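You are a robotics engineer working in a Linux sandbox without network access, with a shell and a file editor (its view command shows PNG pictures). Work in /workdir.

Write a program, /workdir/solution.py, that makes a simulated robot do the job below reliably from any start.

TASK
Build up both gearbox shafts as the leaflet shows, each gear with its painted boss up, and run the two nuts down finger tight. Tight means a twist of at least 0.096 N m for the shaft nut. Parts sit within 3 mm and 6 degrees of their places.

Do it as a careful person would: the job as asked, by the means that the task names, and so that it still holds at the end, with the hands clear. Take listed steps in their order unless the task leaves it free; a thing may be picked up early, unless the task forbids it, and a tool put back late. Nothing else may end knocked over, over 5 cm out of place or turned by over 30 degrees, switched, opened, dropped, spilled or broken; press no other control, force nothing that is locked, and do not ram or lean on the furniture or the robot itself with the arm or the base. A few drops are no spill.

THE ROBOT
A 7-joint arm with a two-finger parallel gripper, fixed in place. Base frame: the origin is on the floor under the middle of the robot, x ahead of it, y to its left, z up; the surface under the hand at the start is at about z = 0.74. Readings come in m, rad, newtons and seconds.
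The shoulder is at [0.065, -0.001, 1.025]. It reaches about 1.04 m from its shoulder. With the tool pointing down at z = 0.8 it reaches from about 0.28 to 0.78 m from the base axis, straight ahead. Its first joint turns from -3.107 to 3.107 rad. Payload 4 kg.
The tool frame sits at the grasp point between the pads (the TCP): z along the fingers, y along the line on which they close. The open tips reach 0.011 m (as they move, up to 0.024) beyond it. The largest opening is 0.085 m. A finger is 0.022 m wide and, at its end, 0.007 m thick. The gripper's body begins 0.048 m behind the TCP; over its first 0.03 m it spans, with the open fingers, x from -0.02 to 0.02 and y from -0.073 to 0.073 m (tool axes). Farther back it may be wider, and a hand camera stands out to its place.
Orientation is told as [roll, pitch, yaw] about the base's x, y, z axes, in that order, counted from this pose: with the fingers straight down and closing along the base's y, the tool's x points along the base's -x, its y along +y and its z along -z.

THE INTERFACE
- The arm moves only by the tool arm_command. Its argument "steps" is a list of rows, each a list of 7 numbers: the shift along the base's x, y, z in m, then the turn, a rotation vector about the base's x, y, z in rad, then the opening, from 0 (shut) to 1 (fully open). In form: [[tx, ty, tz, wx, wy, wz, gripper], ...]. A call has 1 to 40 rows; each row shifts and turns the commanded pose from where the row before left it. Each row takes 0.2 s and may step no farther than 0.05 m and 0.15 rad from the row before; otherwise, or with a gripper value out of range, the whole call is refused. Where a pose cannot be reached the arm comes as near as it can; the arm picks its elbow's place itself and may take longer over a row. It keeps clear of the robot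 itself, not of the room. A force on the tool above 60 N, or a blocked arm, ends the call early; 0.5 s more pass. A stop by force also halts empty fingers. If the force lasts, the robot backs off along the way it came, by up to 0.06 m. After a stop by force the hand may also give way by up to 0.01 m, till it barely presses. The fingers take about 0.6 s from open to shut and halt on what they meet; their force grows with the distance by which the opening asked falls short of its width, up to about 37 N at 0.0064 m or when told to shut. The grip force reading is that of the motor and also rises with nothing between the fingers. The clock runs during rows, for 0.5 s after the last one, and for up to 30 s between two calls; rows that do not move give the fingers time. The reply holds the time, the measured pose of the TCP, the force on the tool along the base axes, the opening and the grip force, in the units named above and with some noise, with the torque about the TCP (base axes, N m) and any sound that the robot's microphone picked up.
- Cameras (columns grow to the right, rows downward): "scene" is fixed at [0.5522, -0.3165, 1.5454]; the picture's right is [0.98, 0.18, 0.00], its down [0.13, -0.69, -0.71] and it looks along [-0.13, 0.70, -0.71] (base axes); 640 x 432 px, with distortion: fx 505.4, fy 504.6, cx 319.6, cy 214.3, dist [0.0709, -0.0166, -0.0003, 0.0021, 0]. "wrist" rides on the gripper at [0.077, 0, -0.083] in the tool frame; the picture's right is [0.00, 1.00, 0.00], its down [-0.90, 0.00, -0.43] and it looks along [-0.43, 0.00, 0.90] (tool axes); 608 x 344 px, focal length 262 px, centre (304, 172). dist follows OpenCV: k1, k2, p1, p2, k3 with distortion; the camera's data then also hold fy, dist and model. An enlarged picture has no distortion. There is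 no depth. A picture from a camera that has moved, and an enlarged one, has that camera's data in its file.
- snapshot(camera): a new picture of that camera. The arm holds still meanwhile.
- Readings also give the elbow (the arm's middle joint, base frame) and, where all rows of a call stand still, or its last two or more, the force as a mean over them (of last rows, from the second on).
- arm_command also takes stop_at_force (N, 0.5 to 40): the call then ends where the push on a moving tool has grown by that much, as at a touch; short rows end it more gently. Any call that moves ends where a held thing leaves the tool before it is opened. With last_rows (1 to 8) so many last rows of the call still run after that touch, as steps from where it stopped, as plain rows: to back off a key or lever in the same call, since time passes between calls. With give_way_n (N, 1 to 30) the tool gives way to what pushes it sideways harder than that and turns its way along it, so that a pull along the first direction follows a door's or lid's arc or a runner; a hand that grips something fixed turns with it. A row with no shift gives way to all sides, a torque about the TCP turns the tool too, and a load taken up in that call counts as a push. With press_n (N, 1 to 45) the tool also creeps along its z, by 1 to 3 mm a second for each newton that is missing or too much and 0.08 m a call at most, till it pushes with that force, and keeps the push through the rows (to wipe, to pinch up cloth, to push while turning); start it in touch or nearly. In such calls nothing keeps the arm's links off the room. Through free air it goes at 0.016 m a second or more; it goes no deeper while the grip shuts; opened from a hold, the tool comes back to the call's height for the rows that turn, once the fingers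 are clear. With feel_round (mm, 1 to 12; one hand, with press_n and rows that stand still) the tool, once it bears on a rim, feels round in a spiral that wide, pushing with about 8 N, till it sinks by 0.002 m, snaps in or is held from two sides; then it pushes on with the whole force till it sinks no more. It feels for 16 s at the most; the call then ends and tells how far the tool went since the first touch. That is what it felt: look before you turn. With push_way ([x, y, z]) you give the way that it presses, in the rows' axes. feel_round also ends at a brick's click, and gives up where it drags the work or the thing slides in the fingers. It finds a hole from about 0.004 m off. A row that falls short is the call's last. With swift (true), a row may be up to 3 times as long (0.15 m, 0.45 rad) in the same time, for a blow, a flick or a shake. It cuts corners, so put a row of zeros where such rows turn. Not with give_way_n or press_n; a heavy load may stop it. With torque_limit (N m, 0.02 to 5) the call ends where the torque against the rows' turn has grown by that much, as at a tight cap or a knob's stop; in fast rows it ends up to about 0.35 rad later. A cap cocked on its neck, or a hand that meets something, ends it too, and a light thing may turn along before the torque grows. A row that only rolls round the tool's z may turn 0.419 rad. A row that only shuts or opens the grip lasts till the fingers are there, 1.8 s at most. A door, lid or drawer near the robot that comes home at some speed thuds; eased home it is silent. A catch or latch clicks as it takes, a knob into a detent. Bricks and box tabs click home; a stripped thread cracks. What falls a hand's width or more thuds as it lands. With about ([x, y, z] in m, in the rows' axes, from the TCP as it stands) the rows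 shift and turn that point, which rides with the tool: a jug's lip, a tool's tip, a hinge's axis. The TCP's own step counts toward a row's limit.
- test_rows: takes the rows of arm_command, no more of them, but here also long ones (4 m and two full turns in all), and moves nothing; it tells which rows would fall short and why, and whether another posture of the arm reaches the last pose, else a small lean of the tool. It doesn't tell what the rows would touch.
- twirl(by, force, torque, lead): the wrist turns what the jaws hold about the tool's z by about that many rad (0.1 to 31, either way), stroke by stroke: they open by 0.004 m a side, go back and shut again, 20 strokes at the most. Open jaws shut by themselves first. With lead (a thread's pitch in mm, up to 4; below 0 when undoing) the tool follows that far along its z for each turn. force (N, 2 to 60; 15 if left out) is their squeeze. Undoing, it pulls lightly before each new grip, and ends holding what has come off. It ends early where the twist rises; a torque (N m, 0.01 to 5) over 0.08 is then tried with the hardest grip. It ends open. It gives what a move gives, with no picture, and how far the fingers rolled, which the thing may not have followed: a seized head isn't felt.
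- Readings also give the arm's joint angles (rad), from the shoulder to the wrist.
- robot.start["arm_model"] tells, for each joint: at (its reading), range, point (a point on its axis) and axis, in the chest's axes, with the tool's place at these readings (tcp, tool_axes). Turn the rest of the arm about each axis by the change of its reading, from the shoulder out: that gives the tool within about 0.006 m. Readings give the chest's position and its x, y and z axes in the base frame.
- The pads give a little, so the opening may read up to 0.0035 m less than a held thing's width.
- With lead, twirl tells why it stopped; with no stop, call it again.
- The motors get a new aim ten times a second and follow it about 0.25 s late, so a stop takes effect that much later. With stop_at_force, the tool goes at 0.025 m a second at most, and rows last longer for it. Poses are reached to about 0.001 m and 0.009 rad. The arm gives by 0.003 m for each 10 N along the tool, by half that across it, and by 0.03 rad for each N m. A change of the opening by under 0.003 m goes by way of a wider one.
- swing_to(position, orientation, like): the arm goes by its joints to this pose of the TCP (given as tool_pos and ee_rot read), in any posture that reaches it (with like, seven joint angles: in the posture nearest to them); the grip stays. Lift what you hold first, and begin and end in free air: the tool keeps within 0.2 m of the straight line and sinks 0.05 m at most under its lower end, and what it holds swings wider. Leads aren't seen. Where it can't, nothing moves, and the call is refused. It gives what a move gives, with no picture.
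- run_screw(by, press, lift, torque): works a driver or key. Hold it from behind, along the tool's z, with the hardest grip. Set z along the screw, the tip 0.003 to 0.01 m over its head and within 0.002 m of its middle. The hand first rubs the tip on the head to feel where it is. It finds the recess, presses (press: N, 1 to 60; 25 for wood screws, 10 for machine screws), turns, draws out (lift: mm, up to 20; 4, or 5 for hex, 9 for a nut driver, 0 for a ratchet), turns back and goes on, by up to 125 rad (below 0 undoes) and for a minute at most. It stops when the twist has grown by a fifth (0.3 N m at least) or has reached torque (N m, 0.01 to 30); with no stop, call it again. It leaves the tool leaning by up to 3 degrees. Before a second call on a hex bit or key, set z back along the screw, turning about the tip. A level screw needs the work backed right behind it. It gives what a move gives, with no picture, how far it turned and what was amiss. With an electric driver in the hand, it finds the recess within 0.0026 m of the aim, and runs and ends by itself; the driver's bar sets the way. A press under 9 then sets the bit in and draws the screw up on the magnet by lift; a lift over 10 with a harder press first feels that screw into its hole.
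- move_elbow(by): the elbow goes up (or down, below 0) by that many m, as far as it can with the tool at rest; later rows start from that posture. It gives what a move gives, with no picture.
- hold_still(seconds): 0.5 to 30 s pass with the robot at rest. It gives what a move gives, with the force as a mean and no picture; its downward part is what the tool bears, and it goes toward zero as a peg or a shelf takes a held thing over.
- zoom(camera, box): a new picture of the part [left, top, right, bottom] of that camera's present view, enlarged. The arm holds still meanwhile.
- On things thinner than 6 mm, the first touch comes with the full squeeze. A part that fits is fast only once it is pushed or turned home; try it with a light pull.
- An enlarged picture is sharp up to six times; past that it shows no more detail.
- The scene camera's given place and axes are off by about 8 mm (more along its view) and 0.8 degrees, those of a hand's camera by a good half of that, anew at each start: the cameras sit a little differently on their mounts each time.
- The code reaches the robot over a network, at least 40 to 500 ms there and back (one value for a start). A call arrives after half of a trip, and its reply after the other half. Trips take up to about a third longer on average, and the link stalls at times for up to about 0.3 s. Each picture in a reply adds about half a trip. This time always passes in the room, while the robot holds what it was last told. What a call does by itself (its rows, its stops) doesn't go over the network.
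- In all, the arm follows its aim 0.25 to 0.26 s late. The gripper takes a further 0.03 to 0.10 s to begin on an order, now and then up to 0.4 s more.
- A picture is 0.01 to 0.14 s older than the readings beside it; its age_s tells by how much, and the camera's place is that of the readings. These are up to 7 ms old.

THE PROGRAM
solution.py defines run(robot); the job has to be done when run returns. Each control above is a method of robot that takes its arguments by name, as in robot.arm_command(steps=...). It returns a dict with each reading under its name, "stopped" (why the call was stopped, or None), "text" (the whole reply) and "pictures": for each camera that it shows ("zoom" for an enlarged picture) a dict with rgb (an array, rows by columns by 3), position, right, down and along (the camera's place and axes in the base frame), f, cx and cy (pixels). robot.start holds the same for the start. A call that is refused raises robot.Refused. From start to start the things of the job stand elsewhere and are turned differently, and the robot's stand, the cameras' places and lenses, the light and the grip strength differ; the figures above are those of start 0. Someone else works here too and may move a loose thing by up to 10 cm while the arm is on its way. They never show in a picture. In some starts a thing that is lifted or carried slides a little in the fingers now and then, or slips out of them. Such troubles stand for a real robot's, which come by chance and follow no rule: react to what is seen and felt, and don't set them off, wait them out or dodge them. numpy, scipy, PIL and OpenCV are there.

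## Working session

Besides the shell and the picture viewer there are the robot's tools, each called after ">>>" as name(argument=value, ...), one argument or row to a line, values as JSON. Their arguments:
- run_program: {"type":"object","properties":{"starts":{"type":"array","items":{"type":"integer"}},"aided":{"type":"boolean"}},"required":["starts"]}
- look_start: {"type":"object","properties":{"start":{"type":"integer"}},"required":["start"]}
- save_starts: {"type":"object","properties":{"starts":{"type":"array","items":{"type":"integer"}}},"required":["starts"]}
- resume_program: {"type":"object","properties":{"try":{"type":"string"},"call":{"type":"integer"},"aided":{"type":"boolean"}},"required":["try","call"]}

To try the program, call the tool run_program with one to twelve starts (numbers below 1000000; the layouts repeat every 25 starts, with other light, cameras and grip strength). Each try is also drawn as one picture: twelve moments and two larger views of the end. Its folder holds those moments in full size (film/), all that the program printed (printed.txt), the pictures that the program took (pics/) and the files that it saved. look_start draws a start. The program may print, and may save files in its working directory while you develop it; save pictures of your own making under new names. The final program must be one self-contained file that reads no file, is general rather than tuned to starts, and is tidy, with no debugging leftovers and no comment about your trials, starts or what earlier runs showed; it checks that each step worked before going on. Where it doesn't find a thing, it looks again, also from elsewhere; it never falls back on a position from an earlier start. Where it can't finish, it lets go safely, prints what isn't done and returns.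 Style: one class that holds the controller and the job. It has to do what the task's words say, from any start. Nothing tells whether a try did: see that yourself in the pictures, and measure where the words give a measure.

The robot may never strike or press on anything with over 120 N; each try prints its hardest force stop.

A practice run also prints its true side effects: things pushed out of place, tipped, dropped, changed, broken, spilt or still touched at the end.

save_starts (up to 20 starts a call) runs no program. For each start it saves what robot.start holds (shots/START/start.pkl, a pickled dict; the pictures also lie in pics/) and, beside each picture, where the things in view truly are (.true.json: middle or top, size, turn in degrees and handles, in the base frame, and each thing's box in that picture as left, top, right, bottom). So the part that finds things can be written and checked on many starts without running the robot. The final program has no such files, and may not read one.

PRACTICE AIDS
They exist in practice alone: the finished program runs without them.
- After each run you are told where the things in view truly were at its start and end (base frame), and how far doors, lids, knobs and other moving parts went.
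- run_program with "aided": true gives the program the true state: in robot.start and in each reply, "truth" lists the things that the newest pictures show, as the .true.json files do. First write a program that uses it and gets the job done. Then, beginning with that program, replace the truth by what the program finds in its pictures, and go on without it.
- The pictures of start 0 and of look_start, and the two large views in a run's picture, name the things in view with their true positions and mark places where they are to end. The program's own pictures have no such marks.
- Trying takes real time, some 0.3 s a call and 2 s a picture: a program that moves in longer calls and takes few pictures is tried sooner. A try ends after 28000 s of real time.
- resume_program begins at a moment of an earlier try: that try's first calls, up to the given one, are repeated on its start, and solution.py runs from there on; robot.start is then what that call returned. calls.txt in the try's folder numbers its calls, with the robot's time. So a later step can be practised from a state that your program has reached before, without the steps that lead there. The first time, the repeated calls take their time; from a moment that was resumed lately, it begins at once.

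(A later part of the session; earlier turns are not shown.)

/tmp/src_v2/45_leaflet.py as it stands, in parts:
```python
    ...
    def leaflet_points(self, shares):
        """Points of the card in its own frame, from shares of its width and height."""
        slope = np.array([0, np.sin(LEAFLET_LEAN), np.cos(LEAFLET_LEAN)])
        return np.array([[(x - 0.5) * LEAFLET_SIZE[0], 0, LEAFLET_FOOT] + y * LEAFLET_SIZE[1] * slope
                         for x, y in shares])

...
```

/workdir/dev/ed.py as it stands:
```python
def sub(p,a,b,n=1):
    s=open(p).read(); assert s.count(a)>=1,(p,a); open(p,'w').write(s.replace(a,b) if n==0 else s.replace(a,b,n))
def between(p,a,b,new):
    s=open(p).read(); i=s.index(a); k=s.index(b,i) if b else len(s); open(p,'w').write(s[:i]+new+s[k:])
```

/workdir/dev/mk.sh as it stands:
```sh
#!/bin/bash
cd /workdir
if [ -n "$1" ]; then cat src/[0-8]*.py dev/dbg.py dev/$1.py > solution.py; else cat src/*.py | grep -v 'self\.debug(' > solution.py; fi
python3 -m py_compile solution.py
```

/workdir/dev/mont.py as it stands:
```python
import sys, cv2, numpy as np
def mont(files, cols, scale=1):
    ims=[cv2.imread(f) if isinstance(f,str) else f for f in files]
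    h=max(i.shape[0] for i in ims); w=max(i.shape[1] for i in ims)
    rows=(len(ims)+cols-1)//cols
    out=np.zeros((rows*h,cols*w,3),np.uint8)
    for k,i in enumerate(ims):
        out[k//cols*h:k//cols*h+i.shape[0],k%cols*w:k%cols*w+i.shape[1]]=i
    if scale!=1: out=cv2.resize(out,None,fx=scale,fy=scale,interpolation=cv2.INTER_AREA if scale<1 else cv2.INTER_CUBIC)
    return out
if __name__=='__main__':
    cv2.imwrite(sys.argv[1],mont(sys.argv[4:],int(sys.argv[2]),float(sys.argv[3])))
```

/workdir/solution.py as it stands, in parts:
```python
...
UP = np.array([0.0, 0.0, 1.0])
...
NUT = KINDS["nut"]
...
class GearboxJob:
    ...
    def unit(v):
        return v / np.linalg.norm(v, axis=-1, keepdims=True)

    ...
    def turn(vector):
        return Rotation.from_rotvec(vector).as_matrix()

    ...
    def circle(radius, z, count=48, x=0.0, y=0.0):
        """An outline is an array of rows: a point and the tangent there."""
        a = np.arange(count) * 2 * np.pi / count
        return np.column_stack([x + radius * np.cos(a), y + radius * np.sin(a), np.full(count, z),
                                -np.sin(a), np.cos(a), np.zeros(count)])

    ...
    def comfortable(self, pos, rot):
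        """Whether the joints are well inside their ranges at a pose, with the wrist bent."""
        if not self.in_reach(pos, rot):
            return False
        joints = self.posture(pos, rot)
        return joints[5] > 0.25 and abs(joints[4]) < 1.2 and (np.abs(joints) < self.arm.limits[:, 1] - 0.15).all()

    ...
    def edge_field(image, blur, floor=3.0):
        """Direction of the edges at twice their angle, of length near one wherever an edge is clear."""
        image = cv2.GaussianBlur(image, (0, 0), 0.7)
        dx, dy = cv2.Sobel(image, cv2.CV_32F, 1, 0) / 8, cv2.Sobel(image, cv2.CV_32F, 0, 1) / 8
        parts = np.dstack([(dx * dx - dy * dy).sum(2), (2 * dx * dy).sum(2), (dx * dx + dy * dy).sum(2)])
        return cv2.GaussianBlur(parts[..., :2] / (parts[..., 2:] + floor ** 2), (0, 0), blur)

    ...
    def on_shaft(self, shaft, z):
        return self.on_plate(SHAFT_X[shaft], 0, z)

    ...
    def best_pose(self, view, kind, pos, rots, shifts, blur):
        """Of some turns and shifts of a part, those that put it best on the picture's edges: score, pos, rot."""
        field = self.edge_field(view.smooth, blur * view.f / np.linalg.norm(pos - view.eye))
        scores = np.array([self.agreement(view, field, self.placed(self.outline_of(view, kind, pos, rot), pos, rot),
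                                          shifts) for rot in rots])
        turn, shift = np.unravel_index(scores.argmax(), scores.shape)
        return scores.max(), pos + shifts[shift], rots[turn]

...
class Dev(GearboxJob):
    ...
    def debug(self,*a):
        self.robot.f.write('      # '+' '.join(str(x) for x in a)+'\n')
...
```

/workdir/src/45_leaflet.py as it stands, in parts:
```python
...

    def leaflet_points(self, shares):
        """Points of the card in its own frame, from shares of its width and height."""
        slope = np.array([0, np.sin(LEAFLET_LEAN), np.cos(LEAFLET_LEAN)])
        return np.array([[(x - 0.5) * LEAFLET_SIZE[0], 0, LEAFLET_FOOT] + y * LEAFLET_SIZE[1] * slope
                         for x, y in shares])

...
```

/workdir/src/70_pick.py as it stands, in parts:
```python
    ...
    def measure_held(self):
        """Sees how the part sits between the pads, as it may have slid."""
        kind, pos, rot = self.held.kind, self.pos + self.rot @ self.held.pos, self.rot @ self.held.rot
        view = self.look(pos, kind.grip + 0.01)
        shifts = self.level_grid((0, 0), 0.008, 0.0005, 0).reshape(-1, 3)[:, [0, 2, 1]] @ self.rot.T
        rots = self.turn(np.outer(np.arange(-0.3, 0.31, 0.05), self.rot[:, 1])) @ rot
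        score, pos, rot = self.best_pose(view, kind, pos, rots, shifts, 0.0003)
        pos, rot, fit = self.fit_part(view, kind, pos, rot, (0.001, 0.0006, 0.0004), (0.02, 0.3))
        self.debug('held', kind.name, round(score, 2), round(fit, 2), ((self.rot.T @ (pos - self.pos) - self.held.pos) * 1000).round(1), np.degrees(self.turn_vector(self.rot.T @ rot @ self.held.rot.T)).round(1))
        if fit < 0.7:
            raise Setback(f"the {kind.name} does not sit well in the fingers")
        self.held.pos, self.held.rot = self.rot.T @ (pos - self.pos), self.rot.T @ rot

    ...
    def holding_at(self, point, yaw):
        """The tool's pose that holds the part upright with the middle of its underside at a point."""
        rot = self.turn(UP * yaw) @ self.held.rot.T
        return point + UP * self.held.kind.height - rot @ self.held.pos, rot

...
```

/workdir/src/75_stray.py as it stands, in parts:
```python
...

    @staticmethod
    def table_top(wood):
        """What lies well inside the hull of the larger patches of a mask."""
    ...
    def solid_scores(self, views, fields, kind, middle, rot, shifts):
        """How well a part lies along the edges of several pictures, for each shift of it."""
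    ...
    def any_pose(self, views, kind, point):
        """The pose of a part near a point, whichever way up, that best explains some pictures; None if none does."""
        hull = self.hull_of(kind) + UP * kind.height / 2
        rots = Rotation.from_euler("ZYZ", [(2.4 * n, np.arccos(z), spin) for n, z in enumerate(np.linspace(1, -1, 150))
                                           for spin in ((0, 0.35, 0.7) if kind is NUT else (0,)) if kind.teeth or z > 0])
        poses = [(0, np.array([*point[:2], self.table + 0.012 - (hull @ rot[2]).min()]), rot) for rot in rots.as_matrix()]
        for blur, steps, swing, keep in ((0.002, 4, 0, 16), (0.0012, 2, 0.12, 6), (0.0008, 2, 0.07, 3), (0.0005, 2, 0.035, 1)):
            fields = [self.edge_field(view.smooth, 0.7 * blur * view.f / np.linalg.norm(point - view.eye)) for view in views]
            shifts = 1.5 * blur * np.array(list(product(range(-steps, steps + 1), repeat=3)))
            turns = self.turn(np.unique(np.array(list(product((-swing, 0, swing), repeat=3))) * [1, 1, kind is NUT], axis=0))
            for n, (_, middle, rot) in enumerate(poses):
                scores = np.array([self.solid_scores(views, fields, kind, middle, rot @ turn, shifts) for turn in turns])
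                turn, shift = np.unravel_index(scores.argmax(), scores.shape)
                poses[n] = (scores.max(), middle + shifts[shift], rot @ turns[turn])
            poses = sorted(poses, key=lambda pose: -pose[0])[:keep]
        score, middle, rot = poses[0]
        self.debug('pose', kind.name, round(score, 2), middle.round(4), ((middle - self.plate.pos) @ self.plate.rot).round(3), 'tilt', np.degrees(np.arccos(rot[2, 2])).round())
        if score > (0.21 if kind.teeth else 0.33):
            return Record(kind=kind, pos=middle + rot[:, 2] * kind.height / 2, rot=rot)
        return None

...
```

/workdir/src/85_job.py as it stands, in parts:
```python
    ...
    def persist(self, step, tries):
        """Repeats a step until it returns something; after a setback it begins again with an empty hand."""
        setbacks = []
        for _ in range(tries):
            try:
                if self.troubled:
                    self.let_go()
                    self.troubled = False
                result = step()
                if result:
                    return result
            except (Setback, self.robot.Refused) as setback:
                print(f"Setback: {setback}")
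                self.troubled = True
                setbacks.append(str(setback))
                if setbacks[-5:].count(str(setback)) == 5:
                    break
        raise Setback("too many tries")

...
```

>>> run_program(
  starts=[58,29],
  aided=true,
)

```text
start 58: the program ran to its end; ended at 1060 s after 495 calls; force stops 0; side effects: none; picture: runs/025_start58/film.png
truly, at the start (base frame, m): red marked gear middle [0.415, 0.604, 0.752], turned 71.0 degrees; black spacer sleeve middle [0.267, 0.433, 0.748], turned -146.0 degrees; yellow marked gear middle [0.378, 0.393, 0.751], turned -29.0 degrees; blue marked gear middle [0.455, 0.45, 0.751], turned 42.0 degrees; sealed bearing middle [0.371, 0.268, 0.746], turned 22.0 degrees; orange marked gear middle [0.777, 0.003, 0.752], turned -14.0 degrees; black spacer sleeve middle [0.458, 0.234, 0.748], turned 6.0 degrees; green marked gear middle [0.645, 0.027, 0.752], turned 24.0 degrees; bronze thrust ring middle [0.535, 0.124, 0.745], turned -56.0 degrees; purple marked gear middle [0.754, 0.133, 0.751], turned 178.0 degrees; sealed bearing middle [0.768, 0.227, 0.746], turned 137.0 degrees; shaft nut middle [0.608, 0.103, 0.747], turned -73.0 degrees; shaft nut middle [0.573, 0.164, 0.747], turned -138.0 degrees
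truly, at the end (base frame, m): red marked gear middle [0.523, 0.346, 0.788], turned 75.0 degrees; yellow marked gear middle [0.523, 0.347, 0.827], turned -44.0 degrees; blue marked gear middle [0.523, 0.346, 0.849], turned 13.0 degrees; sealed bearing middle [0.524, 0.347, 0.866], turned 7.0 degrees; orange marked gear middle [0.616, 0.253, 0.788], turned 0.0 degrees; black spacer sleeve middle [0.523, 0.347, 0.808], turned 31.0 degrees; green marked gear middle [0.616, 0.253, 0.828], turned 75.0 degrees; bronze thrust ring middle [0.617, 0.253, 0.845], turned -44.0 degrees; purple marked gear middle [0.617, 0.253, 0.861], turned -166.0 degrees; sealed bearing middle [0.617, 0.253, 0.878], turned 152.0 degrees; shaft nut middle [0.617, 0.253, 0.893], turned 61.0 degrees; shaft nut middle [0.523, 0.346, 0.881], turned 13.0 degrees; leaflet middle [0.667, 0.655, 0.873], turned -45.0 degrees
red gear I Setback: the red gear is not in the fingers
sleeve I Setback: the sleeve is not in the fingers
yellow gear I Setback: the yellow gear is not in the fingers
nut I Setback: the fingers did not get round the nut
nut O Both shafts are built up and both nuts are finger tight.
clock 1060.2 calls 495

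start 29: the program ran to its end; ended at 1071 s after 469 calls; force stops 0; side effects: none; picture: runs/025_start29/film.png
truly, at the start (base frame, m): red marked gear middle [0.227, 0.348, 0.752], turned 76.0 degrees; black spacer sleeve middle [0.277, 0.304, 0.748], turned -68.0 degrees; yellow marked gear middle [0.322, 0.441, 0.751], turned 90.0 degrees; blue marked gear middle [0.228, 0.515, 0.751], turned 53.0 degrees; sealed bearing middle [0.313, 0.581, 0.746], turned -88.0 degrees; orange marked gear middle [0.46, 0.156, 0.752], turned 107.0 degrees; black spacer sleeve middle [0.665, 0.215, 0.748], turned -50.0 degrees; green marked gear middle [0.728, 0.349, 0.752], turned -119.0 degrees; bronze thrust ring middle [0.724, 0.123, 0.745], turned -172.0 degrees; purple marked gear middle [0.344, 0.246, 0.751], turned 130.0 degrees; sealed bearing middle [0.636, -0.089, 0.746], turned -159.0 degrees; shaft nut middle [0.379, 0.512, 0.747], turned 145.0 degrees; shaft nut middle [0.588, 0.374, 0.747], turned -53.0 degrees; leaflet middle [0.614, 0.637, 0.873], turned -47.0 degrees
truly, at the end (base frame, m): red marked gear middle [0.453, 0.347, 0.788], turned 135.0 degrees; black spacer sleeve middle [0.453, 0.346, 0.808], turned -89.0 degrees; yellow marked gear middle [0.453, 0.347, 0.827], turned 74.0 degrees; blue marked gear middle [0.453, 0.346, 0.849], turned 15.0 degrees; sealed bearing middle [0.453, 0.347, 0.866], turned -103.0 degrees; orange marked gear middle [0.546, 0.253, 0.788], turned 120.0 degrees; green marked gear middle [0.546, 0.253, 0.828], turned -105.0 degrees; bronze thrust ring middle [0.546, 0.253, 0.845], turned -157.0 degrees; purple marked gear middle [0.546, 0.253, 0.861], turned 133.0 degrees; sealed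 bearing middle [0.546, 0.253, 0.878], turned -114.0 degrees; shaft nut middle [0.546, 0.253, 0.893], turned -116.0 degrees; shaft nut middle [0.453, 0.346, 0.881], turned 78.0 degrees; leaflet middle [0.614, 0.637, 0.873], turned -47.0 degrees
nut O Both shafts are built up and both nuts are finger tight.
clock 1070.5 calls 469
```

```bash
cd /workdir; for r in 58 29; do echo == $r; grep -E "^ +# (shaft|shift|PRINT|put|started)" runs/025_start$r/trace.txt | awk '/shaft (red|green|blue|purple)|PRINT|put|started/ {print}' | cut -c1-110; done; n=$(grep -n "did not get round" runs/025_start58/trace.txt | head -1 | cut -d: -f1); sed -n "$((n-6)),$((n+1))p" runs/025_start58/trace.txt | cut -c1-330; grep -B1 -A12 "shaft red gear" runs/025_start29/trace.txt | head -24 | cut -c1-330
```

```text
== 58
      # PRINT Setback: the red gear is not in the fingers
      # shaft red gear 0.05 0.21 [ 0.1 -0.1 83.1]
      # shaft red gear 0.09 0.37 [ 0.1  1.  81.3]
      # shaft red gear 0.69 0.97 [-0.4  1.2 81.1]
      # shaft red gear 0.87 0.97 [-0.3  0.2 -0.4]
      # PRINT Setback: the sleeve is not in the fingers
      # PRINT Setback: the yellow gear is not in the fingers
      # shaft green gear 0.9 1.0 [-0.2  0.2  1.1]
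      # shaft blue gear 0.49 0.99 [ 1.7  0.5 19.4]
      # shaft blue gear 0.87 1.0 [0.3 0.1 1. ]
      # shaft purple gear 0.87 0.99 [0.1 0.1 1.2]
      # PRINT Setback: the fingers did not get round the nut
      # started [-65.5  -0.2 143.5] [-0.1, -1.6, 4.2] None
      # put down [ 0.16 -0.1   0.  ] lean 0.4 tilt 0.0
      # started [ 66.1  -0.2 155.6] [-2.0, -0.5, 5.0] None
      # PRINT Both shafts are built up and both nuts are finger tight.
== 29
      # shaft red gear 0.78 0.95 [-0.1 -0.3 81. ]
      # shaft red gear 0.87 0.98 [ 0.1 -0.   0.1]
      # shaft green gear 0.9 0.99 [-0.1  0.4  0.8]
      # shaft blue gear 0.64 0.99 [-0.2  0.1 18.8]
      # shaft blue gear 0.87 0.98 [0.3 0.  1. ]
      # shaft purple gear 0.86 1.0 [-0.3  0.1  0.6]
      # put down [0.02 0.12 0.  ] lean 0.4 tilt 0.0
      # started [-65.8   0.1 142.9] [2.8, -1.2, 4.0] None
      # started [ 66.3   0.1 155.1] [-1.0, -0.3, 5.5] None
      # PRINT Both shafts are built up and both nuts are finger tight.
356 t=None [nut I] zoom {'camera': 'wrist', 'box': [199, 97, 409, 216]} -> None None FNone TNone gNone None pic 85
      # close nut 0.72 0.98 [-0.3 -0.2  0. ] [ 3.287 -0.4    0.038]
357 t=587.5 [nut I] arm_command {'rows': 2, 'sum': [-0.39, -0.05, -27.74, -0.0, 0.0, 0.07], 'g': np.float64(0.038)} -> [0.5758, 0.1624, 0.7983] [-0.033, -0.375, -2.915] F[-3.1, -5.6, 11.2] T[1.25, -0.46, 0.1] g0.0389 2.5 
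358 t=588.5 [nut I] arm_command {'rows': 2, 'sum': [-0.16, 0.57, -2.01, -0.01, 0.01, 0.0], 'g': np.float64(0.038)} -> [0.576, 0.1622, 0.7984] [-0.03, -0.379, -2.911] F[-4.9, -7.6, 14.2] T[1.51, -0.6, 0.2] g0.0389 3.0 
359 t=589.5 [nut I] arm_command {'rows': 2, 'sum': [-0.23, 0.64, -2.05, -0.01, 0.0, -0.0], 'g': np.float64(0.038)} -> [0.5762, 0.1617, 0.7987] [-0.023, -0.38, -2.915] F[-7.6, -12.2, 17.0] T[2.05, -0.88, 0.22] g0.0389 4.3 
360 t=590.5 [nut I] arm_command {'stop_at_force': 4, 'rows': 2, 'sum': [-0.3, 0.82, -24.15, -0.01, 0.01, -0.0], 'g': np.float64(0.038)} -> [0.5772, 0.1618, 0.7976] [-0.035, -0.367, -2.906] F[0.7, -0.2, 0.6] T[0.05, 0.02, -0.02] g0.0381 0.2 stopped in row 1: the force on the tool changed by as much as was asked; the commanded pos
      # PRINT Setback: the fingers did not get round the nut
      # LET GO
71 t=None [red gear I] zoom {'camera': 'wrist', 'box': [200, 147, 407, 264]} -> None None FNone TNone gNone None pic 25
      # shaft red gear 0.78 0.95 [-0.1 -0.3 81. ]
72 t=156.1 [red gear I] arm_command {'rows': 11, 'sum': [1.29, -35.01, 12.02, -0.0, 0.0, -0.82], 'g': np.float64(0.0444)} -> [0.4532, 0.3454, 0.9472] [-0.002, 0.0, -2.354] F[0.6, 0.3, 0.9] T[0.01, 0.01, 0.0] g0.0442 0.1 
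73 t=None [red gear I] zoom {'camera': 'wrist', 'box': [181, 111, 418, 245]} -> None None FNone TNone gNone None pic 26
      # close red gear 0.71 0.97 [-0.1  0.2  0. ] [3.927 0.    0.044]
74 t=157.5 [red gear I] arm_command {'rows': 2, 'sum': [-0.38, 0.57, -28.19, -0.0, -0.0, -0.0], 'g': np.float64(0.0444)} -> [0.452, 0.3474, 0.9186] [-0.002, 0.0, -2.353] F[-0.5, 0.2, -0.5] T[0.01, 0.0, -0.02] g0.0442 0.1 
75 t=158.6 [red gear I] arm_command {'rows': 2, 'sum': [0.13, -0.28, 0.02, -0.0, -0.0, -0.0], 'g': np.float64(0.0444)} -> [0.453, 0.3474, 0.9177] [-0.002, -0.002, -2.353] F[-0.5, 0.4, -0.7] T[0.01, 0.03, 0.02] g0.0442 0.1 
76 t=159.7 [red gear I] arm_command {'rows': 2, 'sum': [-0.22, -0.28, 0.34, 0.0, -0.0, -0.0], 'g': np.float64(0.0444)} -> [0.453, 0.3474, 0.9178] [-0.002, -0.002, -2.353] F[-0.5, -0.2, -0.1] T[0.0, 0.0, 0.02] g0.0442 0.0 
77 t=161.4 [red gear I] arm_command {'stop_at_force': 4, 'rows': 2, 'sum': [-0.22, -0.28, -21.7, 0.0, -0.0, -0.0], 'g': np.float64(0.0444)} -> [0.4509, 0.3451, 0.897] [0.003, 0.002, -2.36] F[0.5, 0.1, 0.1] T[0.0, 0.0, 0.0] g0.0442 0.0 
78 t=163.2 [red gear I] arm_command {'rows': 3, 'sum': [0.0, 0.0, 0.0, 0.0, 0.0, 0.0], 'g': np.float64(0.0204)} -> [0.4509, 0.3451, 0.897] [0.003, 0.002, -2.36] F[0.1, -0.3, 0.21] T[-0.04, -0.02, 0.01] g0.03 26.5 
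79 t=165.8 [red gear I] arm_command {'press_n': 3, 'torque_limit': 0.2, 'about': [0.0015184170251765217, 0.0014388587644960094, -0.04009493935120845], 'rows': 10, 'sum': [0.0, 0.0, 0.0, 0.0, 0.0, 0.3], 'g': np.float64(0.0204)} -> [0.4517, 0.3444, 0.8951] [-0.002, 0.001, -2.058] F[0.3, 1.3, 2.4] T[0.05, -0.01, 0.02] g0.03 25.7 
80 t=168.8 [red gear I] arm_command {'press_n': 3, 'torque_limit': 0.2, 'about': [0.0008258008722232812, 0.001883796541626348, -0.040096750864537456], 'rows': 10, 'sum': [0.0, 0.0, 0.0, 0.0, 0.0, -0.3], 'g': np.float64(0.0204)} -> [0.4507, 0.3445, 0.8944] [0.004, 0.007, -2.297] F[0.6, 0.2, -0.4] T[0.0, -0.01, 0.07] g0.0286 29.8 
81 t=170.0 [red gear I] arm_command {'press_n': 3, 'torque_limit': 0.2, 'about': [0.001587902797287044, 0.0016548486554487374, -0.040083913319653885], 'rows': 10, 'sum': [0.0, 0.0, 0.0, 0.0, 0.0, -0.3], 'g': np.float64(0.0204)} -> [0.4508, 0.3446, 0.8945] [0.004, 0.009, -2.32] F[0.5, 0.2, -0.6] T[0.02, -0.02, 0.02] g0.0293 29.6 
82 t=172.8 [red gear I] arm_command {'press_n': 3, 'torque_limit': 0.2, 'about': [0.0016801365906529697, 0.0016765904309942736, -0.040079249643014014], 'rows': 10, 'sum': [0.0, 0.0, 0.0, 0.0, 0.0, 0.3], 'g': np.float64(0.0204)} -> [0.4515, 0.3443, 0.8876] [0.002, 0.009, -2.042] F[-0.5, 0.9, 0.3] T[0.04, 0.0, -0.02] g0.029 29.2 s
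--
87 t=None [red gear I] zoom {'camera': 'wrist', 'box': [201, 147, 408, 264]} -> None None FNone TNone gNone None pic 27
      # shaft red gear 0.87 0.98 [ 0.1 -0.   0.1]
88 t=184.4 [orange gear O] arm_command {'rows': 11, 'sum': [7.17, -213.8, 43.97, 0.0, 0.0, -0.73], 'g': np.float64(0.04)} -> [0.4765, 0.1642, 0.9788] [-0.003, 0.004, -2.77] F[0.1, 0.2, 0.1] T[0.01, 0.0, 0.02] g0.0404 0.1 
89 t=None [orange gear O] zoom {'camera': 'wrist', 'box': [109, 25, 500, 246]} -> None None FNone TNone gNone None pic 28
90 t=188.1 [orange gear O] arm_command {'rows': 9, 'sum': [-15.09, -7.91, -152.51, -0.0, 0.0, -0.11], 'g': np.float64(0.0564)} -> [0.4599, 0.1564, 0.8251] [0.003, -0.004, -2.881] F[-0.3, -0.1, 0.5] T[0.0, 0.0, 0.0] g0.0564 0.1 
91 t=None [orange gear O] zoom {'camera': 'wrist', 'box': [133, 86, 471, 277]} -> None None FNone TNone gNone None pic 29
      # close orange gear 0.86 1.0 [-0.7 -0.   0. ] [3.403 0.    0.056]
92 t=189.4 [orange gear O] arm_command {'rows': 2, 'sum': [-0.47, -0.12, -27.61, 0.0, -0.0, 0.0], 'g': np.float64(0.0564)} -> [0.459, 0.1569, 0.7969] [0.003, -0.004, -2.881] F[0.0, 0.3, -0.7] T[0.01, 0.02, -0.02] g0.0564 0.0 
93 t=190.5 [orange gear O] arm_command {'rows': 2, 'sum': [0.27, -0.26, 0.46, 0.0, -0.0, 0.0], 'g': np.float64(0.0564)} -> [0.4597, 0.1562, 0.7984] [-0.005, 0.0, -2.882] F[0.1, 0.1, 0.0] T[-0.03, 0.03, -0.03] g0.0564 0.0 
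```

```bash
cd /workdir && dev/mk.sh && wc -l solution.py && awk 'length>120 {print FILENAME": "FNR": "length}' solution.py; python3 -m pyflakes solution.py 2>&1 | head; python3 - <<'E'
import ast,re
s=open('/workdir/solution.py').read(); t=ast.parse(s)
for f in ast.walk(t):
    if isinstance(f,ast.FunctionDef):
        st={n.id for n in ast.walk(f) if isinstance(n,ast.Name) and isinstance(n.ctx,ast.Store)}|{a.arg for a in f.args.args}
        ld={n.id for n in ast.walk(f) if isinstance(n,ast.Name) and isinstance(n.ctx,ast.Load)}
        if st-ld-{'_'}: print(f.name,st-ld-{'_'})
        if len(re.findall(r'\b'+f.name+r'\b',s))<2: print('unused',f.name)
for n in t.body:
    if isinstance(n,ast.Assign) and len(re.findall(r'\b'+n.targets[0].id+r'\b',s))<2: print('unused',n.targets[0].id)
print([i for i,l in enumerate(s.split('\n')) if l.startswith('    # ---') and s.split('\n')[i-1]!=''], '\n\n\n    ' in s)
E
awk 'length>120' solution.py
```

```text
1363 solution.py
solution.py: 706: 121
solution.py: 1051: 124
solution.py: 1056: 125
solution.py: 1078: 121
solution.py: 1079: 122
solution.py: 1080: 127
solution.py: 1081: 125
solution.py: 1083: 125
solution.py: 1085: 121
solution.py: 1189: 121
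python3.13: No module named pyflakes
unused __init__
leaflet_points {'self'}
measure_held {'score'}
[] True
            points += [self.circle(0.04 if z > -0.11 else 0.048, z, 24)[:, :3] for z in np.arange(-0.078, -0.33, -0.015)]
                edges += [np.hstack([ring, self.unit(ring * [1, 1, 0])]), self.circle(kind.radius + 0.0005, ring[0, 2], 16)]
            edges += [np.hstack([sides + UP * z, np.tile(UP, (len(sides), 1))]) for z in np.arange(low + 0.002, high, 0.004)]
                                           for spin in ((0, 0.35, 0.7) if kind is NUT else (0,)) if kind.teeth or z > 0])
        poses = [(0, np.array([*point[:2], self.table + 0.012 - (hull @ rot[2]).min()]), rot) for rot in rots.as_matrix()]
        for blur, steps, swing, keep in ((0.002, 4, 0, 16), (0.0012, 2, 0.12, 6), (0.0008, 2, 0.07, 3), (0.0005, 2, 0.035, 1)):
            fields = [self.edge_field(view.smooth, 0.7 * blur * view.f / np.linalg.norm(point - view.eye)) for view in views]
            turns = self.turn(np.unique(np.array(list(product((-swing, 0, swing), repeat=3))) * [1, 1, kind is NUT], axis=0))
                scores = np.array([self.solid_scores(views, fields, kind, middle, rot @ turn, shifts) for turn in turns])
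        awkward = not (self.comfortable(*over) and self.comfortable(*self.holding_at(self.on_shaft(shaft, height), yaw)))
```

```bash
cd /workdir && python3 - <<'E'
exec(open('dev/ed.py').read())
sub('src/60_room.py','''            points += [self.circle(0.04 if z > -0.11 else 0.048, z, 24)[:, :3] for z in np.arange(-0.078, -0.33, -0.015)]
            points += [self.circle(0.03, -0.078, 24)[:, :3]]
''','''            rings = [(0.04 if z > -0.11 else 0.048, z) for z in np.arange(-0.078, -0.33, -0.015)] + [(0.03, -0.078)]
            points += [self.circle(radius, z, 24)[:, :3] for radius, z in rings]
''')
p='src/75_stray.py'
sub(p,'''                edges += [np.hstack([ring, self.unit(ring * [1, 1, 0])]), self.circle(kind.radius + 0.0005, ring[0, 2], 16)]
''','''                edges += [np.hstack([ring, self.unit(ring * [1, 1, 0])]),
                          self.circle(kind.radius + 0.0005, ring[0, 2], 16)]
''')
sub(p,'''            edges += [np.hstack([sides + UP * z, np.tile(UP, (len(sides), 1))]) for z in np.arange(low + 0.002, high, 0.004)]
''','''            edges += [np.hstack([sides + UP * z, np.tile(UP, (len(sides), 1))])
                      for z in np.arange(low + 0.002, high, 0.004)]
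''')
between(p,'        rots = Rotation.from_euler("ZYZ"','                turn, shift = np.unravel_index(scores.argmax(), scores.shape)\n                poses[n]','''        angles = [(2.4 * n, np.arccos(z), spin) for n, z in enumerate(np.linspace(1, -1, 150))
                  for spin in ((0, 0.35, 0.7) if kind is NUT else (0,)) if kind.teeth or z > 0]
        poses = [(0, np.array([*point[:2], self.table + 0.012 - (hull @ rot[2]).min()]), rot)
                 for rot in Rotation.from_euler("ZYZ", angles).as_matrix()]
        for blur, steps, swing, keep in ((0.002, 4, 0, 16), (0.0012, 2, 0.12, 6),
                                         (0.0008, 2, 0.07, 3), (0.0005, 2, 0.035, 1)):
            fields = [self.edge_field(view.smooth, 0.7 * blur * view.f / np.linalg.norm(point - view.eye))
                      for view in views]
            shifts = 1.5 * blur * np.array(list(product(range(-steps, steps + 1), repeat=3)))
            swings = swing * np.array(list(product((-1, 0, 1), repeat=3))) * [1, 1, kind is NUT]
            turns = self.turn(np.unique(swings, axis=0))
            for n, (_, middle, rot) in enumerate(poses):
                scores = np.array([self.solid_scores(views, fields, kind, middle, axes, shifts) for axes in rot @ turns])
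''')
sub(p,'''                scores = np.array([self.solid_scores(views, fields, kind, middle, axes, shifts) for axes in rot @ turns])
''','''                scores = np.array([self.solid_scores(views, fields, kind, middle, axes, shifts)
                                   for axes in rot @ turns])
''')
sub('src/80_fit.py','''        awkward = not (self.comfortable(*over) and self.comfortable(*self.holding_at(self.on_shaft(shaft, height), yaw)))
''','''        under = self.holding_at(self.on_shaft(shaft, height), yaw)
        awkward = not (self.comfortable(*over) and self.comfortable(*under))
''')
sub('src/45_leaflet.py','    def leaflet_points(self, shares):','    @staticmethod\n    def leaflet_points(shares):')
p='src/70_pick.py'
sub(p,'        score, pos, rot = self.best_pose(view, kind, pos, rots, shifts, 0.0003)','        _, pos, rot = self.best_pose(view, kind, pos, rots, shifts, 0.0003)')
sub(p,"self.debug('held', kind.name, round(score, 2)","self.debug('held', kind.name, round(_, 2)")
sub('src/85_job.py','except (Setback, self.robot.Refused) as setback:','except (Setback, self.robot.Refused, ValueError) as setback:')
E
dev/mk.sh; awk 'length>120 {print FNR": "$0}' solution.py; python3 - <<'E'
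s=open('/workdir/solution.py').read().split('\n')
for i in range(len(s)-2):
    if s[i]=='' and s[i+1]=='' and s[i+2].startswith('    '): print(i,s[i+2])
E
for f in src/*; do echo $f $(head -c1 $f | xxd -p) $(tail -c2 $f | xxd -p); done
```

```text
1171     # ------------------------------------------------------------------ putting a part on its shaft
src/00_head.py
src/10_geom.py
src/20_motion.py
src/30_camera.py
src/40_plate.py
src/45_leaflet.py
src/50_parts.py
src/60_room.py
src/70_pick.py
src/75_stray.py
src/80_fit.py
src/85_job.py
src/99_run.pybash: xxd: command not found
bash: xxd: command not found
bash: xxd: command not found
bash: xxd: command not found
bash: xxd: command not found
bash: xxd: command not found
bash: xxd: command not found
bash: xxd: command not found
bash: xxd: command not found
bash: xxd: command not found
bash: xxd: command not found
bash: xxd: command not found
bash: xxd: command not found
bash: xxd: command not found
bash: xxd: command not found
bash: xxd: command not found
bash: xxd: command not found
bash: xxd: command not found
bash: xxd: command not found
bash: xxd: command not found
bash: xxd: command not found
bash: xxd: command not found
bash: xxd: command not found
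bash: xxd: command not found
bash: xxd: command not found
bash: xxd: command not found
```

```bash
cd /workdir && sed -i '1{/^$/d}' src/80_fit.py && dev/mk.sh && sed -n 1165,1176p solution.py && grep -c debug solution.py
```

```text
        part = self.any_pose([self.go_and_look(point, 0.21, kind.radius + 0.025, self.wrap(spin + side), 0.55)
                              for side in (2.1, 0.0, -2.1)], kind, point)
        if part:
            self.right(part)
        else:
            self.examined.append(point)
        return bool(part)

    # ------------------------------------------------------------------ putting a part on its shaft

    def seat_of(self, shaft):
        return COLLAR_TOP + sum(part.kind.height for part in self.stacks[shaft])
0
```

>>> run_program(
  starts=[75,76,77,78,80,81],
)

```text
start 75: the program ran to its end; ended at 954 s after 380 calls; force stops 0; side effects: none; picture: runs/026_start75/film.png
truly, at the start (base frame, m): red marked gear middle [0.163, 0.606, 0.752], turned 116.0 degrees; black spacer sleeve middle [0.271, 0.461, 0.748], turned 101.0 degrees; yellow marked gear middle [0.337, 0.554, 0.751], turned 35.0 degrees; blue marked gear middle [0.212, 0.416, 0.751], turned 55.0 degrees; sealed bearing middle [0.248, 0.309, 0.746], turned 59.0 degrees; orange marked gear middle [0.448, 0.204, 0.752], turned 50.0 degrees; black spacer sleeve middle [0.67, 0.136, 0.748], turned -1.0 degrees; green marked gear middle [0.756, 0.432, 0.752], turned 18.0 degrees; bronze thrust ring middle [0.474, 0.44, 0.745], turned 33.0 degrees; purple marked gear middle [0.798, 0.272, 0.751], turned 28.0 degrees; sealed bearing middle [0.62, 0.22, 0.746], turned -89.0 degrees; shaft nut middle [0.067, 0.499, 0.747], turned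 40.0 degrees; shaft nut middle [0.406, 0.504, 0.747], turned 132.0 degrees
truly, at the end (base frame, m): red marked gear middle [0.382, 0.417, 0.788], turned 75.0 degrees; black spacer sleeve middle [0.382, 0.418, 0.808], turned 93.0 degrees; yellow marked gear middle [0.382, 0.417, 0.827], turned 20.0 degrees; blue marked gear middle [0.382, 0.417, 0.849], turned 15.0 degrees; sealed bearing middle [0.382, 0.417, 0.866], turned 44.0 degrees; orange marked gear middle [0.475, 0.324, 0.788], turned 61.0 degrees; green marked gear middle [0.476, 0.324, 0.828], turned 15.0 degrees; purple marked gear middle [0.475, 0.324, 0.861], turned 74.0 degrees; sealed bearing middle [0.476, 0.323, 0.878], turned -74.0 degrees; shaft nut middle [0.475, 0.324, 0.893], turned 134.0 degrees; shaft nut middle [0.382, 0.417, 0.881], turned -151.0 degrees
Setback: the orange gear is not in the fingers
Both shafts are built up and both nuts are finger tight.

start 76: the program ran to its end; ended at 965 s after 377 calls; force stops 0; side effects: none; picture: runs/026_start76/film.png
truly, at the start (base frame, m): red marked gear middle [0.227, 0.552, 0.752], turned 128.0 degrees; black spacer sleeve middle [0.07, 0.679, 0.748], turned -169.0 degrees; yellow marked gear middle [0.19, 0.464, 0.751], turned 157.0 degrees; blue marked gear middle [0.198, 0.659, 0.751], turned 13.0 degrees; sealed bearing middle [0.31, 0.311, 0.746], turned 150.0 degrees; orange marked gear middle [0.611, 0.407, 0.752], turned 101.0 degrees; black spacer sleeve middle [0.447, 0.104, 0.748], turned -138.0 degrees; green marked gear middle [0.744, 0.104, 0.752], turned 113.0 degrees; bronze thrust ring middle [0.474, 0.195, 0.745], turned 109.0 degrees; purple marked gear middle [0.648, 0.139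, 0.751], turned 17.0 degrees; sealed bearing middle [0.563, -0.011, 0.746], turned -137.0 degrees; shaft nut middle [0.044, 0.571, 0.747], turned -135.0 degrees; shaft nut middle [0.422, 0.513, 0.747], turned 158.0 degrees
truly, at the end (base frame, m): red marked gear middle [0.347, 0.453, 0.788], turned 135.0 degrees; black spacer sleeve middle [0.347, 0.453, 0.808], turned 122.0 degrees; yellow marked gear middle [0.347, 0.452, 0.827], turned 141.0 degrees; blue marked gear middle [0.347, 0.453, 0.849], turned 14.0 degrees; sealed bearing middle [0.347, 0.452, 0.866], turned 165.0 degrees; orange marked gear middle [0.44, 0.359, 0.788], turned 121.0 degrees; green marked gear middle [0.44, 0.359, 0.828], turned 136.0 degrees; bronze thrust ring middle [0.44, 0.359, 0.845], turned 124.0 degrees; purple marked gear middle [0.44, 0.359, 0.861], turned 74.0 degrees; sealed bearing middle [0.44, 0.359, 0.878], turned -91.0 degrees; shaft nut middle [0.44, 0.359, 0.893], turned -40.0 degrees; shaft nut middle [0.347, 0.452, 0.881], turned -26.0 degrees; leaflet middle [0.463, 0.776, 0.873], turned -44.0 degrees
Setback: the sleeve is no longer where it was
Both shafts are built up and both nuts are finger tight.

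start 77: the program ran to its end; ended at 866 s after 371 calls; force stops 0; side effects: none; picture: runs/026_start77/film.png
truly, at the start (base frame, m): red marked gear middle [0.387, 0.241, 0.752], turned 132.0 degrees; black spacer sleeve middle [0.406, 0.413, 0.748], turned 169.0 degrees; yellow marked gear middle [0.568, 0.658, 0.751], turned -82.0 degrees; blue marked gear middle [0.445, 0.557, 0.751], turned 58.0 degrees; sealed bearing middle [0.652, 0.416, 0.746], turned -105.0 degrees; orange marked gear middle [0.607, -0.026, 0.752], turned -67.0 degrees; black spacer sleeve middle [0.748, -0.013, 0.748], turned 151.0 degrees; green marked gear middle [0.396, -0.101, 0.752], turned 58.0 degrees; bronze thrust ring middle [0.468, 0.239, 0.745], turned 30.0 degrees; purple marked gear middle [0.685, 0.277, 0.751], turned 82.0 degrees; sealed bearing middle [0.425, -0.009, 0.746], turned -145.0 degrees; shaft nut middle [0.383, 0.099, 0.747], turned 142.0 degrees; shaft nut middle [0.523, 0.49, 0.747], turned -72.0 degrees
truly, at the end (base frame, m): red marked gear middle [0.565, 0.375, 0.788], turned 150.0 degrees; black spacer sleeve middle [0.565, 0.375, 0.808], turned 170.0 degrees; yellow marked gear middle [0.565, 0.375, 0.827], turned -83.0 degrees; blue marked gear middle [0.565, 0.375, 0.849], turned 31.0 degrees; sealed bearing middle [0.565, 0.375, 0.866], turned -45.0 degrees; orange marked gear middle [0.564, 0.243, 0.788], turned -44.0 degrees; green marked gear middle [0.565, 0.243, 0.828], turned 91.0 degrees; bronze thrust ring middle [0.565, 0.243, 0.845], turned 0.0 degrees; purple marked gear middle [0.565, 0.243, 0.861], turned 91.0 degrees; sealed bearing middle [0.565, 0.243, 0.878], turned -114.0 degrees; shaft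 nut middle [0.565, 0.243, 0.893], turned -119.0 degrees; shaft nut middle [0.565, 0.375, 0.881], turned 72.0 degrees
Both shafts are built up and both nuts are finger tight.

start 78: the program ran to its end; ended at 907 s after 372 calls; force stops 0; side effects: none; picture: runs/026_start78/film.png
truly, at the start (base frame, m): red marked gear middle [0.462, -0.028, 0.752], turned 45.0 degrees; black spacer sleeve middle [0.69, 0.227, 0.748], turned -21.0 degrees; yellow marked gear middle [0.615, 0.229, 0.751], turned -112.0 degrees; blue marked gear middle [0.453, 0.242, 0.751], turned -177.0 degrees; sealed bearing middle [0.559, 0.309, 0.746], turned 179.0 degrees; orange marked gear middle [0.663, -0.242, 0.752], turned -98.0 degrees; black spacer sleeve middle [0.483, 0.125, 0.748], turned -6.0 degrees; green marked gear middle [0.764, -0.308, 0.752], turned 86.0 degrees; bronze thrust ring middle [0.709, -0.411, 0.745], turned 130.0 degrees; purple marked gear middle [0.474, -0.414, 0.751], turned 169.0 degrees; sealed bearing middle [0.546, -0.236, 0.746], turned -154.0 degrees; shaft nut middle [0.381, 0.153, 0.747], turned -12.0 degrees; shaft nut middle [0.717, -0.093, 0.747], turned 152.0 degrees
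truly, at the end (base frame, m): red marked gear middle [0.615, 0.025, 0.788], turned 30.0 degrees; yellow marked gear middle [0.615, 0.025, 0.827], turned -112.0 degrees; blue marked gear middle [0.615, 0.025, 0.849], turned 149.0 degrees; sealed bearing middle [0.615, -0.107, 0.878], turned 149.0 degrees; orange marked gear middle [0.615, -0.107, 0.788], turned -96.0 degrees; black spacer sleeve middle [0.615, 0.025, 0.808], turned -1.0 degrees; green marked gear middle [0.615, -0.107, 0.828], turned 89.0 degrees; bronze thrust ring middle [0.615, -0.107, 0.845], turned 160.0 degrees; purple marked gear middle [0.615, -0.107, 0.861], turned -150.0 degrees; sealed bearing middle [0.615, 0.025, 0.866], turned -125.0 degrees; shaft nut middle [0.615, -0.107, 0.893], turned 85.0 degrees; shaft nut middle [0.615, 0.025, 0.881], turned -81.0 degrees; leaflet middle [0.889, 0.128, 0.873], turned -86.0 degrees
Both shafts are built up and both nuts are finger tight.

start 80: the program ran to its end; ended at 905 s after 378 calls; force stops 0; side effects: none; picture: runs/026_start80/film.png
truly, at the start (base frame, m): red marked gear middle [0.156, 0.45, 0.752], turned -155.0 degrees; black spacer sleeve middle [0.238, 0.583, 0.748], turned -112.0 degrees; yellow marked gear middle [0.396, 0.651, 0.751], turned 40.0 degrees; blue marked gear middle [0.247, 0.412, 0.751], turned 65.0 degrees; sealed bearing middle [0.504, 0.121, 0.746], turned -90.0 degrees; orange marked gear middle [0.375, 0.238, 0.752], turned -43.0 degrees; black spacer sleeve middle [0.555, 0.434, 0.748], turned -78.0 degrees; green marked gear middle [0.787, 0.334, 0.752], turned 113.0 degrees; bronze thrust ring middle [0.583, 0.228, 0.745], turned 114.0 degrees; purple marked gear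 middle [0.636, 0.339, 0.751], turned -19.0 degrees; sealed bearing middle [0.428, 0.327, 0.746], turned -17.0 degrees; shaft nut middle [0.233, 0.515, 0.747], turned 11.0 degrees; shaft nut middle [0.336, 0.563, 0.747], turned -46.0 degrees
truly, at the end (base frame, m): red marked gear middle [0.417, 0.452, 0.788], turned -165.0 degrees; yellow marked gear middle [0.418, 0.453, 0.827], turned 30.0 degrees; blue marked gear middle [0.417, 0.453, 0.849], turned 76.0 degrees; sealed bearing middle [0.511, 0.359, 0.878], turned -75.0 degrees; orange marked gear middle [0.511, 0.359, 0.788], turned -30.0 degrees; black spacer sleeve middle [0.418, 0.452, 0.808], turned -58.0 degrees; green marked gear middle [0.511, 0.359, 0.828], turned 135.0 degrees; bronze thrust ring middle [0.51, 0.359, 0.845], turned 129.0 degrees; purple marked gear middle [0.511, 0.359, 0.861], turned 14.0 degrees; sealed bearing middle [0.417, 0.453, 0.866], turned 149.0 degrees; shaft nut middle [0.511, 0.359, 0.893], turned 75.0 degrees; shaft nut middle [0.417, 0.452, 0.881], turned 87.0 degrees; leaflet middle [0.528, 0.761, 0.873], turned -46.0 degrees
Setback: the orange gear is not in the fingers
Both shafts are built up and both nuts are finger tight.

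start 81: the program ran to its end; ended at 949 s after 408 calls; force stops 0; side effects: none; picture: runs/026_start81/film.png
truly, at the start (base frame, m): red marked gear middle [0.114, 0.583, 0.752], turned 112.0 degrees; black spacer sleeve middle [0.215, 0.322, 0.748], turned 163.0 degrees; yellow marked gear middle [0.407, 0.554, 0.751], turned 167.0 degrees; blue marked gear middle [0.29, 0.371, 0.751], turned -146.0 degrees; sealed bearing middle [0.412, 0.175, 0.746], turned -48.0 degrees; orange marked gear middle [0.526, 0.032, 0.752], turned -99.0 degrees; black spacer sleeve middle [0.578, 0.388, 0.748], turned 175.0 degrees; green marked gear middle [0.601, 0.21, 0.752], turned 124.0 degrees; bronze thrust ring middle [0.823, 0.307, 0.745], turned -107.0 degrees; purple marked gear middle [0.37, 0.294, 0.751], turned 70.0 degrees; sealed bearing middle [0.714, 0.396, 0.746], turned 3.0 degrees; shaft nut middle [0.176, 0.523, 0.747], turned -157.0 degrees; shaft nut middle [0.273, 0.289, 0.747], turned -108.0 degrees
truly, at the end (base frame, m): red marked gear middle [0.347, 0.453, 0.788], turned 75.0 degrees; yellow marked gear middle [0.347, 0.453, 0.827], turned 151.0 degrees; blue marked gear middle [0.347, 0.452, 0.849], turned -166.0 degrees; sealed bearing middle [0.347, 0.453, 0.866], turned -32.0 degrees; orange marked gear middle [0.44, 0.359, 0.788], turned -60.0 degrees; green marked gear middle [0.44, 0.359, 0.828], turned 134.0 degrees; bronze thrust ring middle [0.44, 0.359, 0.845], turned -92.0 degrees; purple marked gear middle [0.44, 0.359, 0.861], turned 134.0 degrees; sealed bearing middle [0.44, 0.359, 0.878], turned 17.0 degrees; shaft nut middle [0.44, 0.359, 0.893], turned -100.0 degrees; shaft nut middle [0.347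, 0.452, 0.881], turned 34.0 degrees; leaflet middle [0.495, 0.723, 0.873], turned -51.0 degrees
Setback: the nut does not go onto its shaft
Both shafts are built up and both nuts are finger tight.
```

View /workdir/runs/026_start81/film.png

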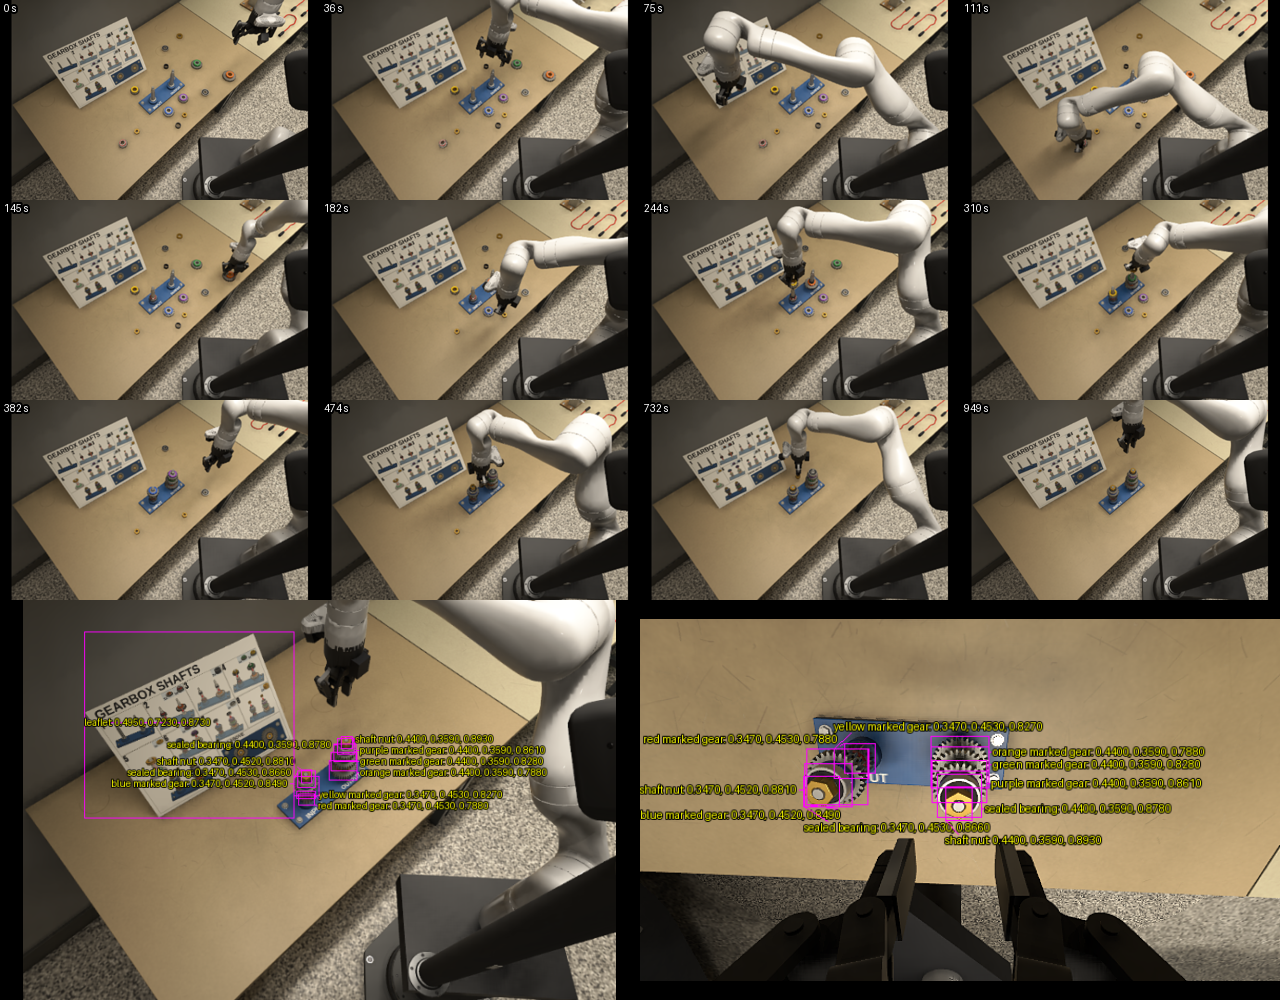

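```bash
cd /workdir; ls runs/026_start81 runs/026_start81/pics | tr '\n' ' ' | cut -c1-300; echo; ls runs/026_start81/pics/*.png | tail -32 | xargs -n1 basename | tr '\n' ' '; echo; sed -n '295,408p' runs/026_start81/calls.txt | awk '{printf "%s:%s:%s ", $1,$2,substr($4,1,4)}'
```

```text
runs/026_start81: calls.txt film film.png pics printed.txt solution.py  runs/026_start81/pics: 000_scene.json 000_scene.png 000_wrist.json 000_wrist.png 004_wrist.json 004_wrist.png 006_zoom.json 006_zoom.png 009_zoom.json 009_zoom.png 011_zoom.json 011_zoom.png 015_zoom.json 015_zoom.png 018_zoom.j

267_zoom.png 269_zoom.png 271_zoom.png 279_zoom.png 286_zoom.png 288_zoom.png 290_zoom.png 300_zoom.png 311_zoom.png 313_zoom.png 323_zoom.png 325_zoom.png 337_zoom.png 339_zoom.png 349_zoom.png 351_zoom.png 353_zoom.png 360_zoom.png 367_zoom.png 375_zoom.png 390_zoom.png 392_zoom.png 394_zoom.png 397_zoom.png 405_zoom.png 413_zoom.png 415_zoom.png 428_zoom.png 430_zoom.png 442_zoom.png 444_zoom.png 453_zoom.png 
295:632.5:move 296:633.5:arm_ 297:633.6:zoom 298:635.6:arm_ 299:635.7:zoom 300:636.8:arm_ 301:638.5:arm_ 302:653.8:twir 303:655.0:arm_ 304:656.0:arm_ 305:657.3:arm_ 306:659.3:move 307:661.1:arm_ 308:661.2:zoom 309:663.9:arm_ 310:664.0:zoom 311:666.6:arm_ 312:666.7:zoom 313:667.9:arm_ 314:669.5:arm_ 315:670.9:arm_ 316:672.7:arm_ 317:675.1:arm_ 318:680.1:arm_ 319:680.2:zoom 320:681.5:arm_ 321:682.5:arm_ 322:683.5:arm_ 323:684.9:arm_ 324:686.3:arm_ 325:687.3:arm_ 326:687.4:zoom 327:688.7:arm_ 328:689.7:arm_ 329:690.7:arm_ 330:692.1:arm_ 331:693.5:arm_ 332:694.5:arm_ 333:694.6:zoom 334:695.9:arm_ 335:696.9:arm_ 336:698.2:arm_ 337:699.7:arm_ 338:700.7:arm_ 339:706.3:arm_ 340:708.5:arm_ 341:709.5:arm_ 342:710.5:arm_ 343:711.7:arm_ 344:713.2:arm_ 345:714.6:arm_ 346:716.4:arm_ 347:718.6:arm_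 348:718.7:zoom 349:723.6:arm_ 350:723.7:zoom 351:728.3:arm_ 352:728.4:zoom 353:731.6:arm_ 354:731.7:zoom 355:733.6:arm_ 356:734.6:arm_ 357:736.3:arm_ 358:737.7:arm_ 359:739.5:arm_ 360:741.8:arm_ 361:745.8:arm_ 362:745.9:zoom 363:747.2:arm_ 364:748.4:arm_ 365:755.6:arm_ 366:756.4:arm_ 367:757.8:arm_ 368:758.9:arm_ 369:760.7:arm_ 370:760.8:zoom 371:765.9:arm_ 372:766.0:zoom 373:767.1:arm_ 374:768.1:arm_ 375:769.1:arm_ 376:770.8:arm_ 377:833.3:twir 378:834.5:arm_ 379:835.5:arm_ 380:838.6:arm_ 381:841.0:move 382:842.0:arm_ 383:842.1:zoom 384:844.0:arm_ 385:844.1:zoom 386:845.2:arm_ 387:846.2:arm_ 388:847.2:arm_ 389:848.9:arm_ 390:911.1:twir 391:912.3:arm_ 392:913.3:arm_ 393:916.3:arm_ 394:918.8:move 395:919.8:arm_ 396:919.9:zoom 397:921.8:arm_ 398:921.9:zoom 399:923.0:arm_ 400:924.7:arm_ 401:939.9:twir 402:941.1:arm_ 403:942.1:arm_ 404:943.4:arm_ 405:945.7:move 406:946.7:arm_ 407:946.8:zoom 408:948.9:arm_ 
```

```bash
cd /workdir && python3 - <<'E'
import cv2,sys
sys.path.insert(0,'dev')
from mont import mont
ims=[]
for n in (351,353,360,367,375,397,405,413):
    im=cv2.imread(f'runs/026_start81/pics/{n}_zoom.png'); cv2.putText(im,str(n),(4,20),0,.7,(0,255,255),2); ims.append(im)
cv2.imwrite('dev/m.png',mont(ims,4,.75))
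E
cat runs/026_start81/pics/360_zoom.json | cut -c1-500
```

```text
{"position": [0.3648, 0.3749, 1.0346], "right": [0.1833, 0.9831, 0.0031], "down": [0.889, -0.1671, 0.4263], "along": [0.4196, -0.0755, -0.9046], "f": 969.6, "cx": 322.5, "cy": -44.4, "age_s": 0.041}
```

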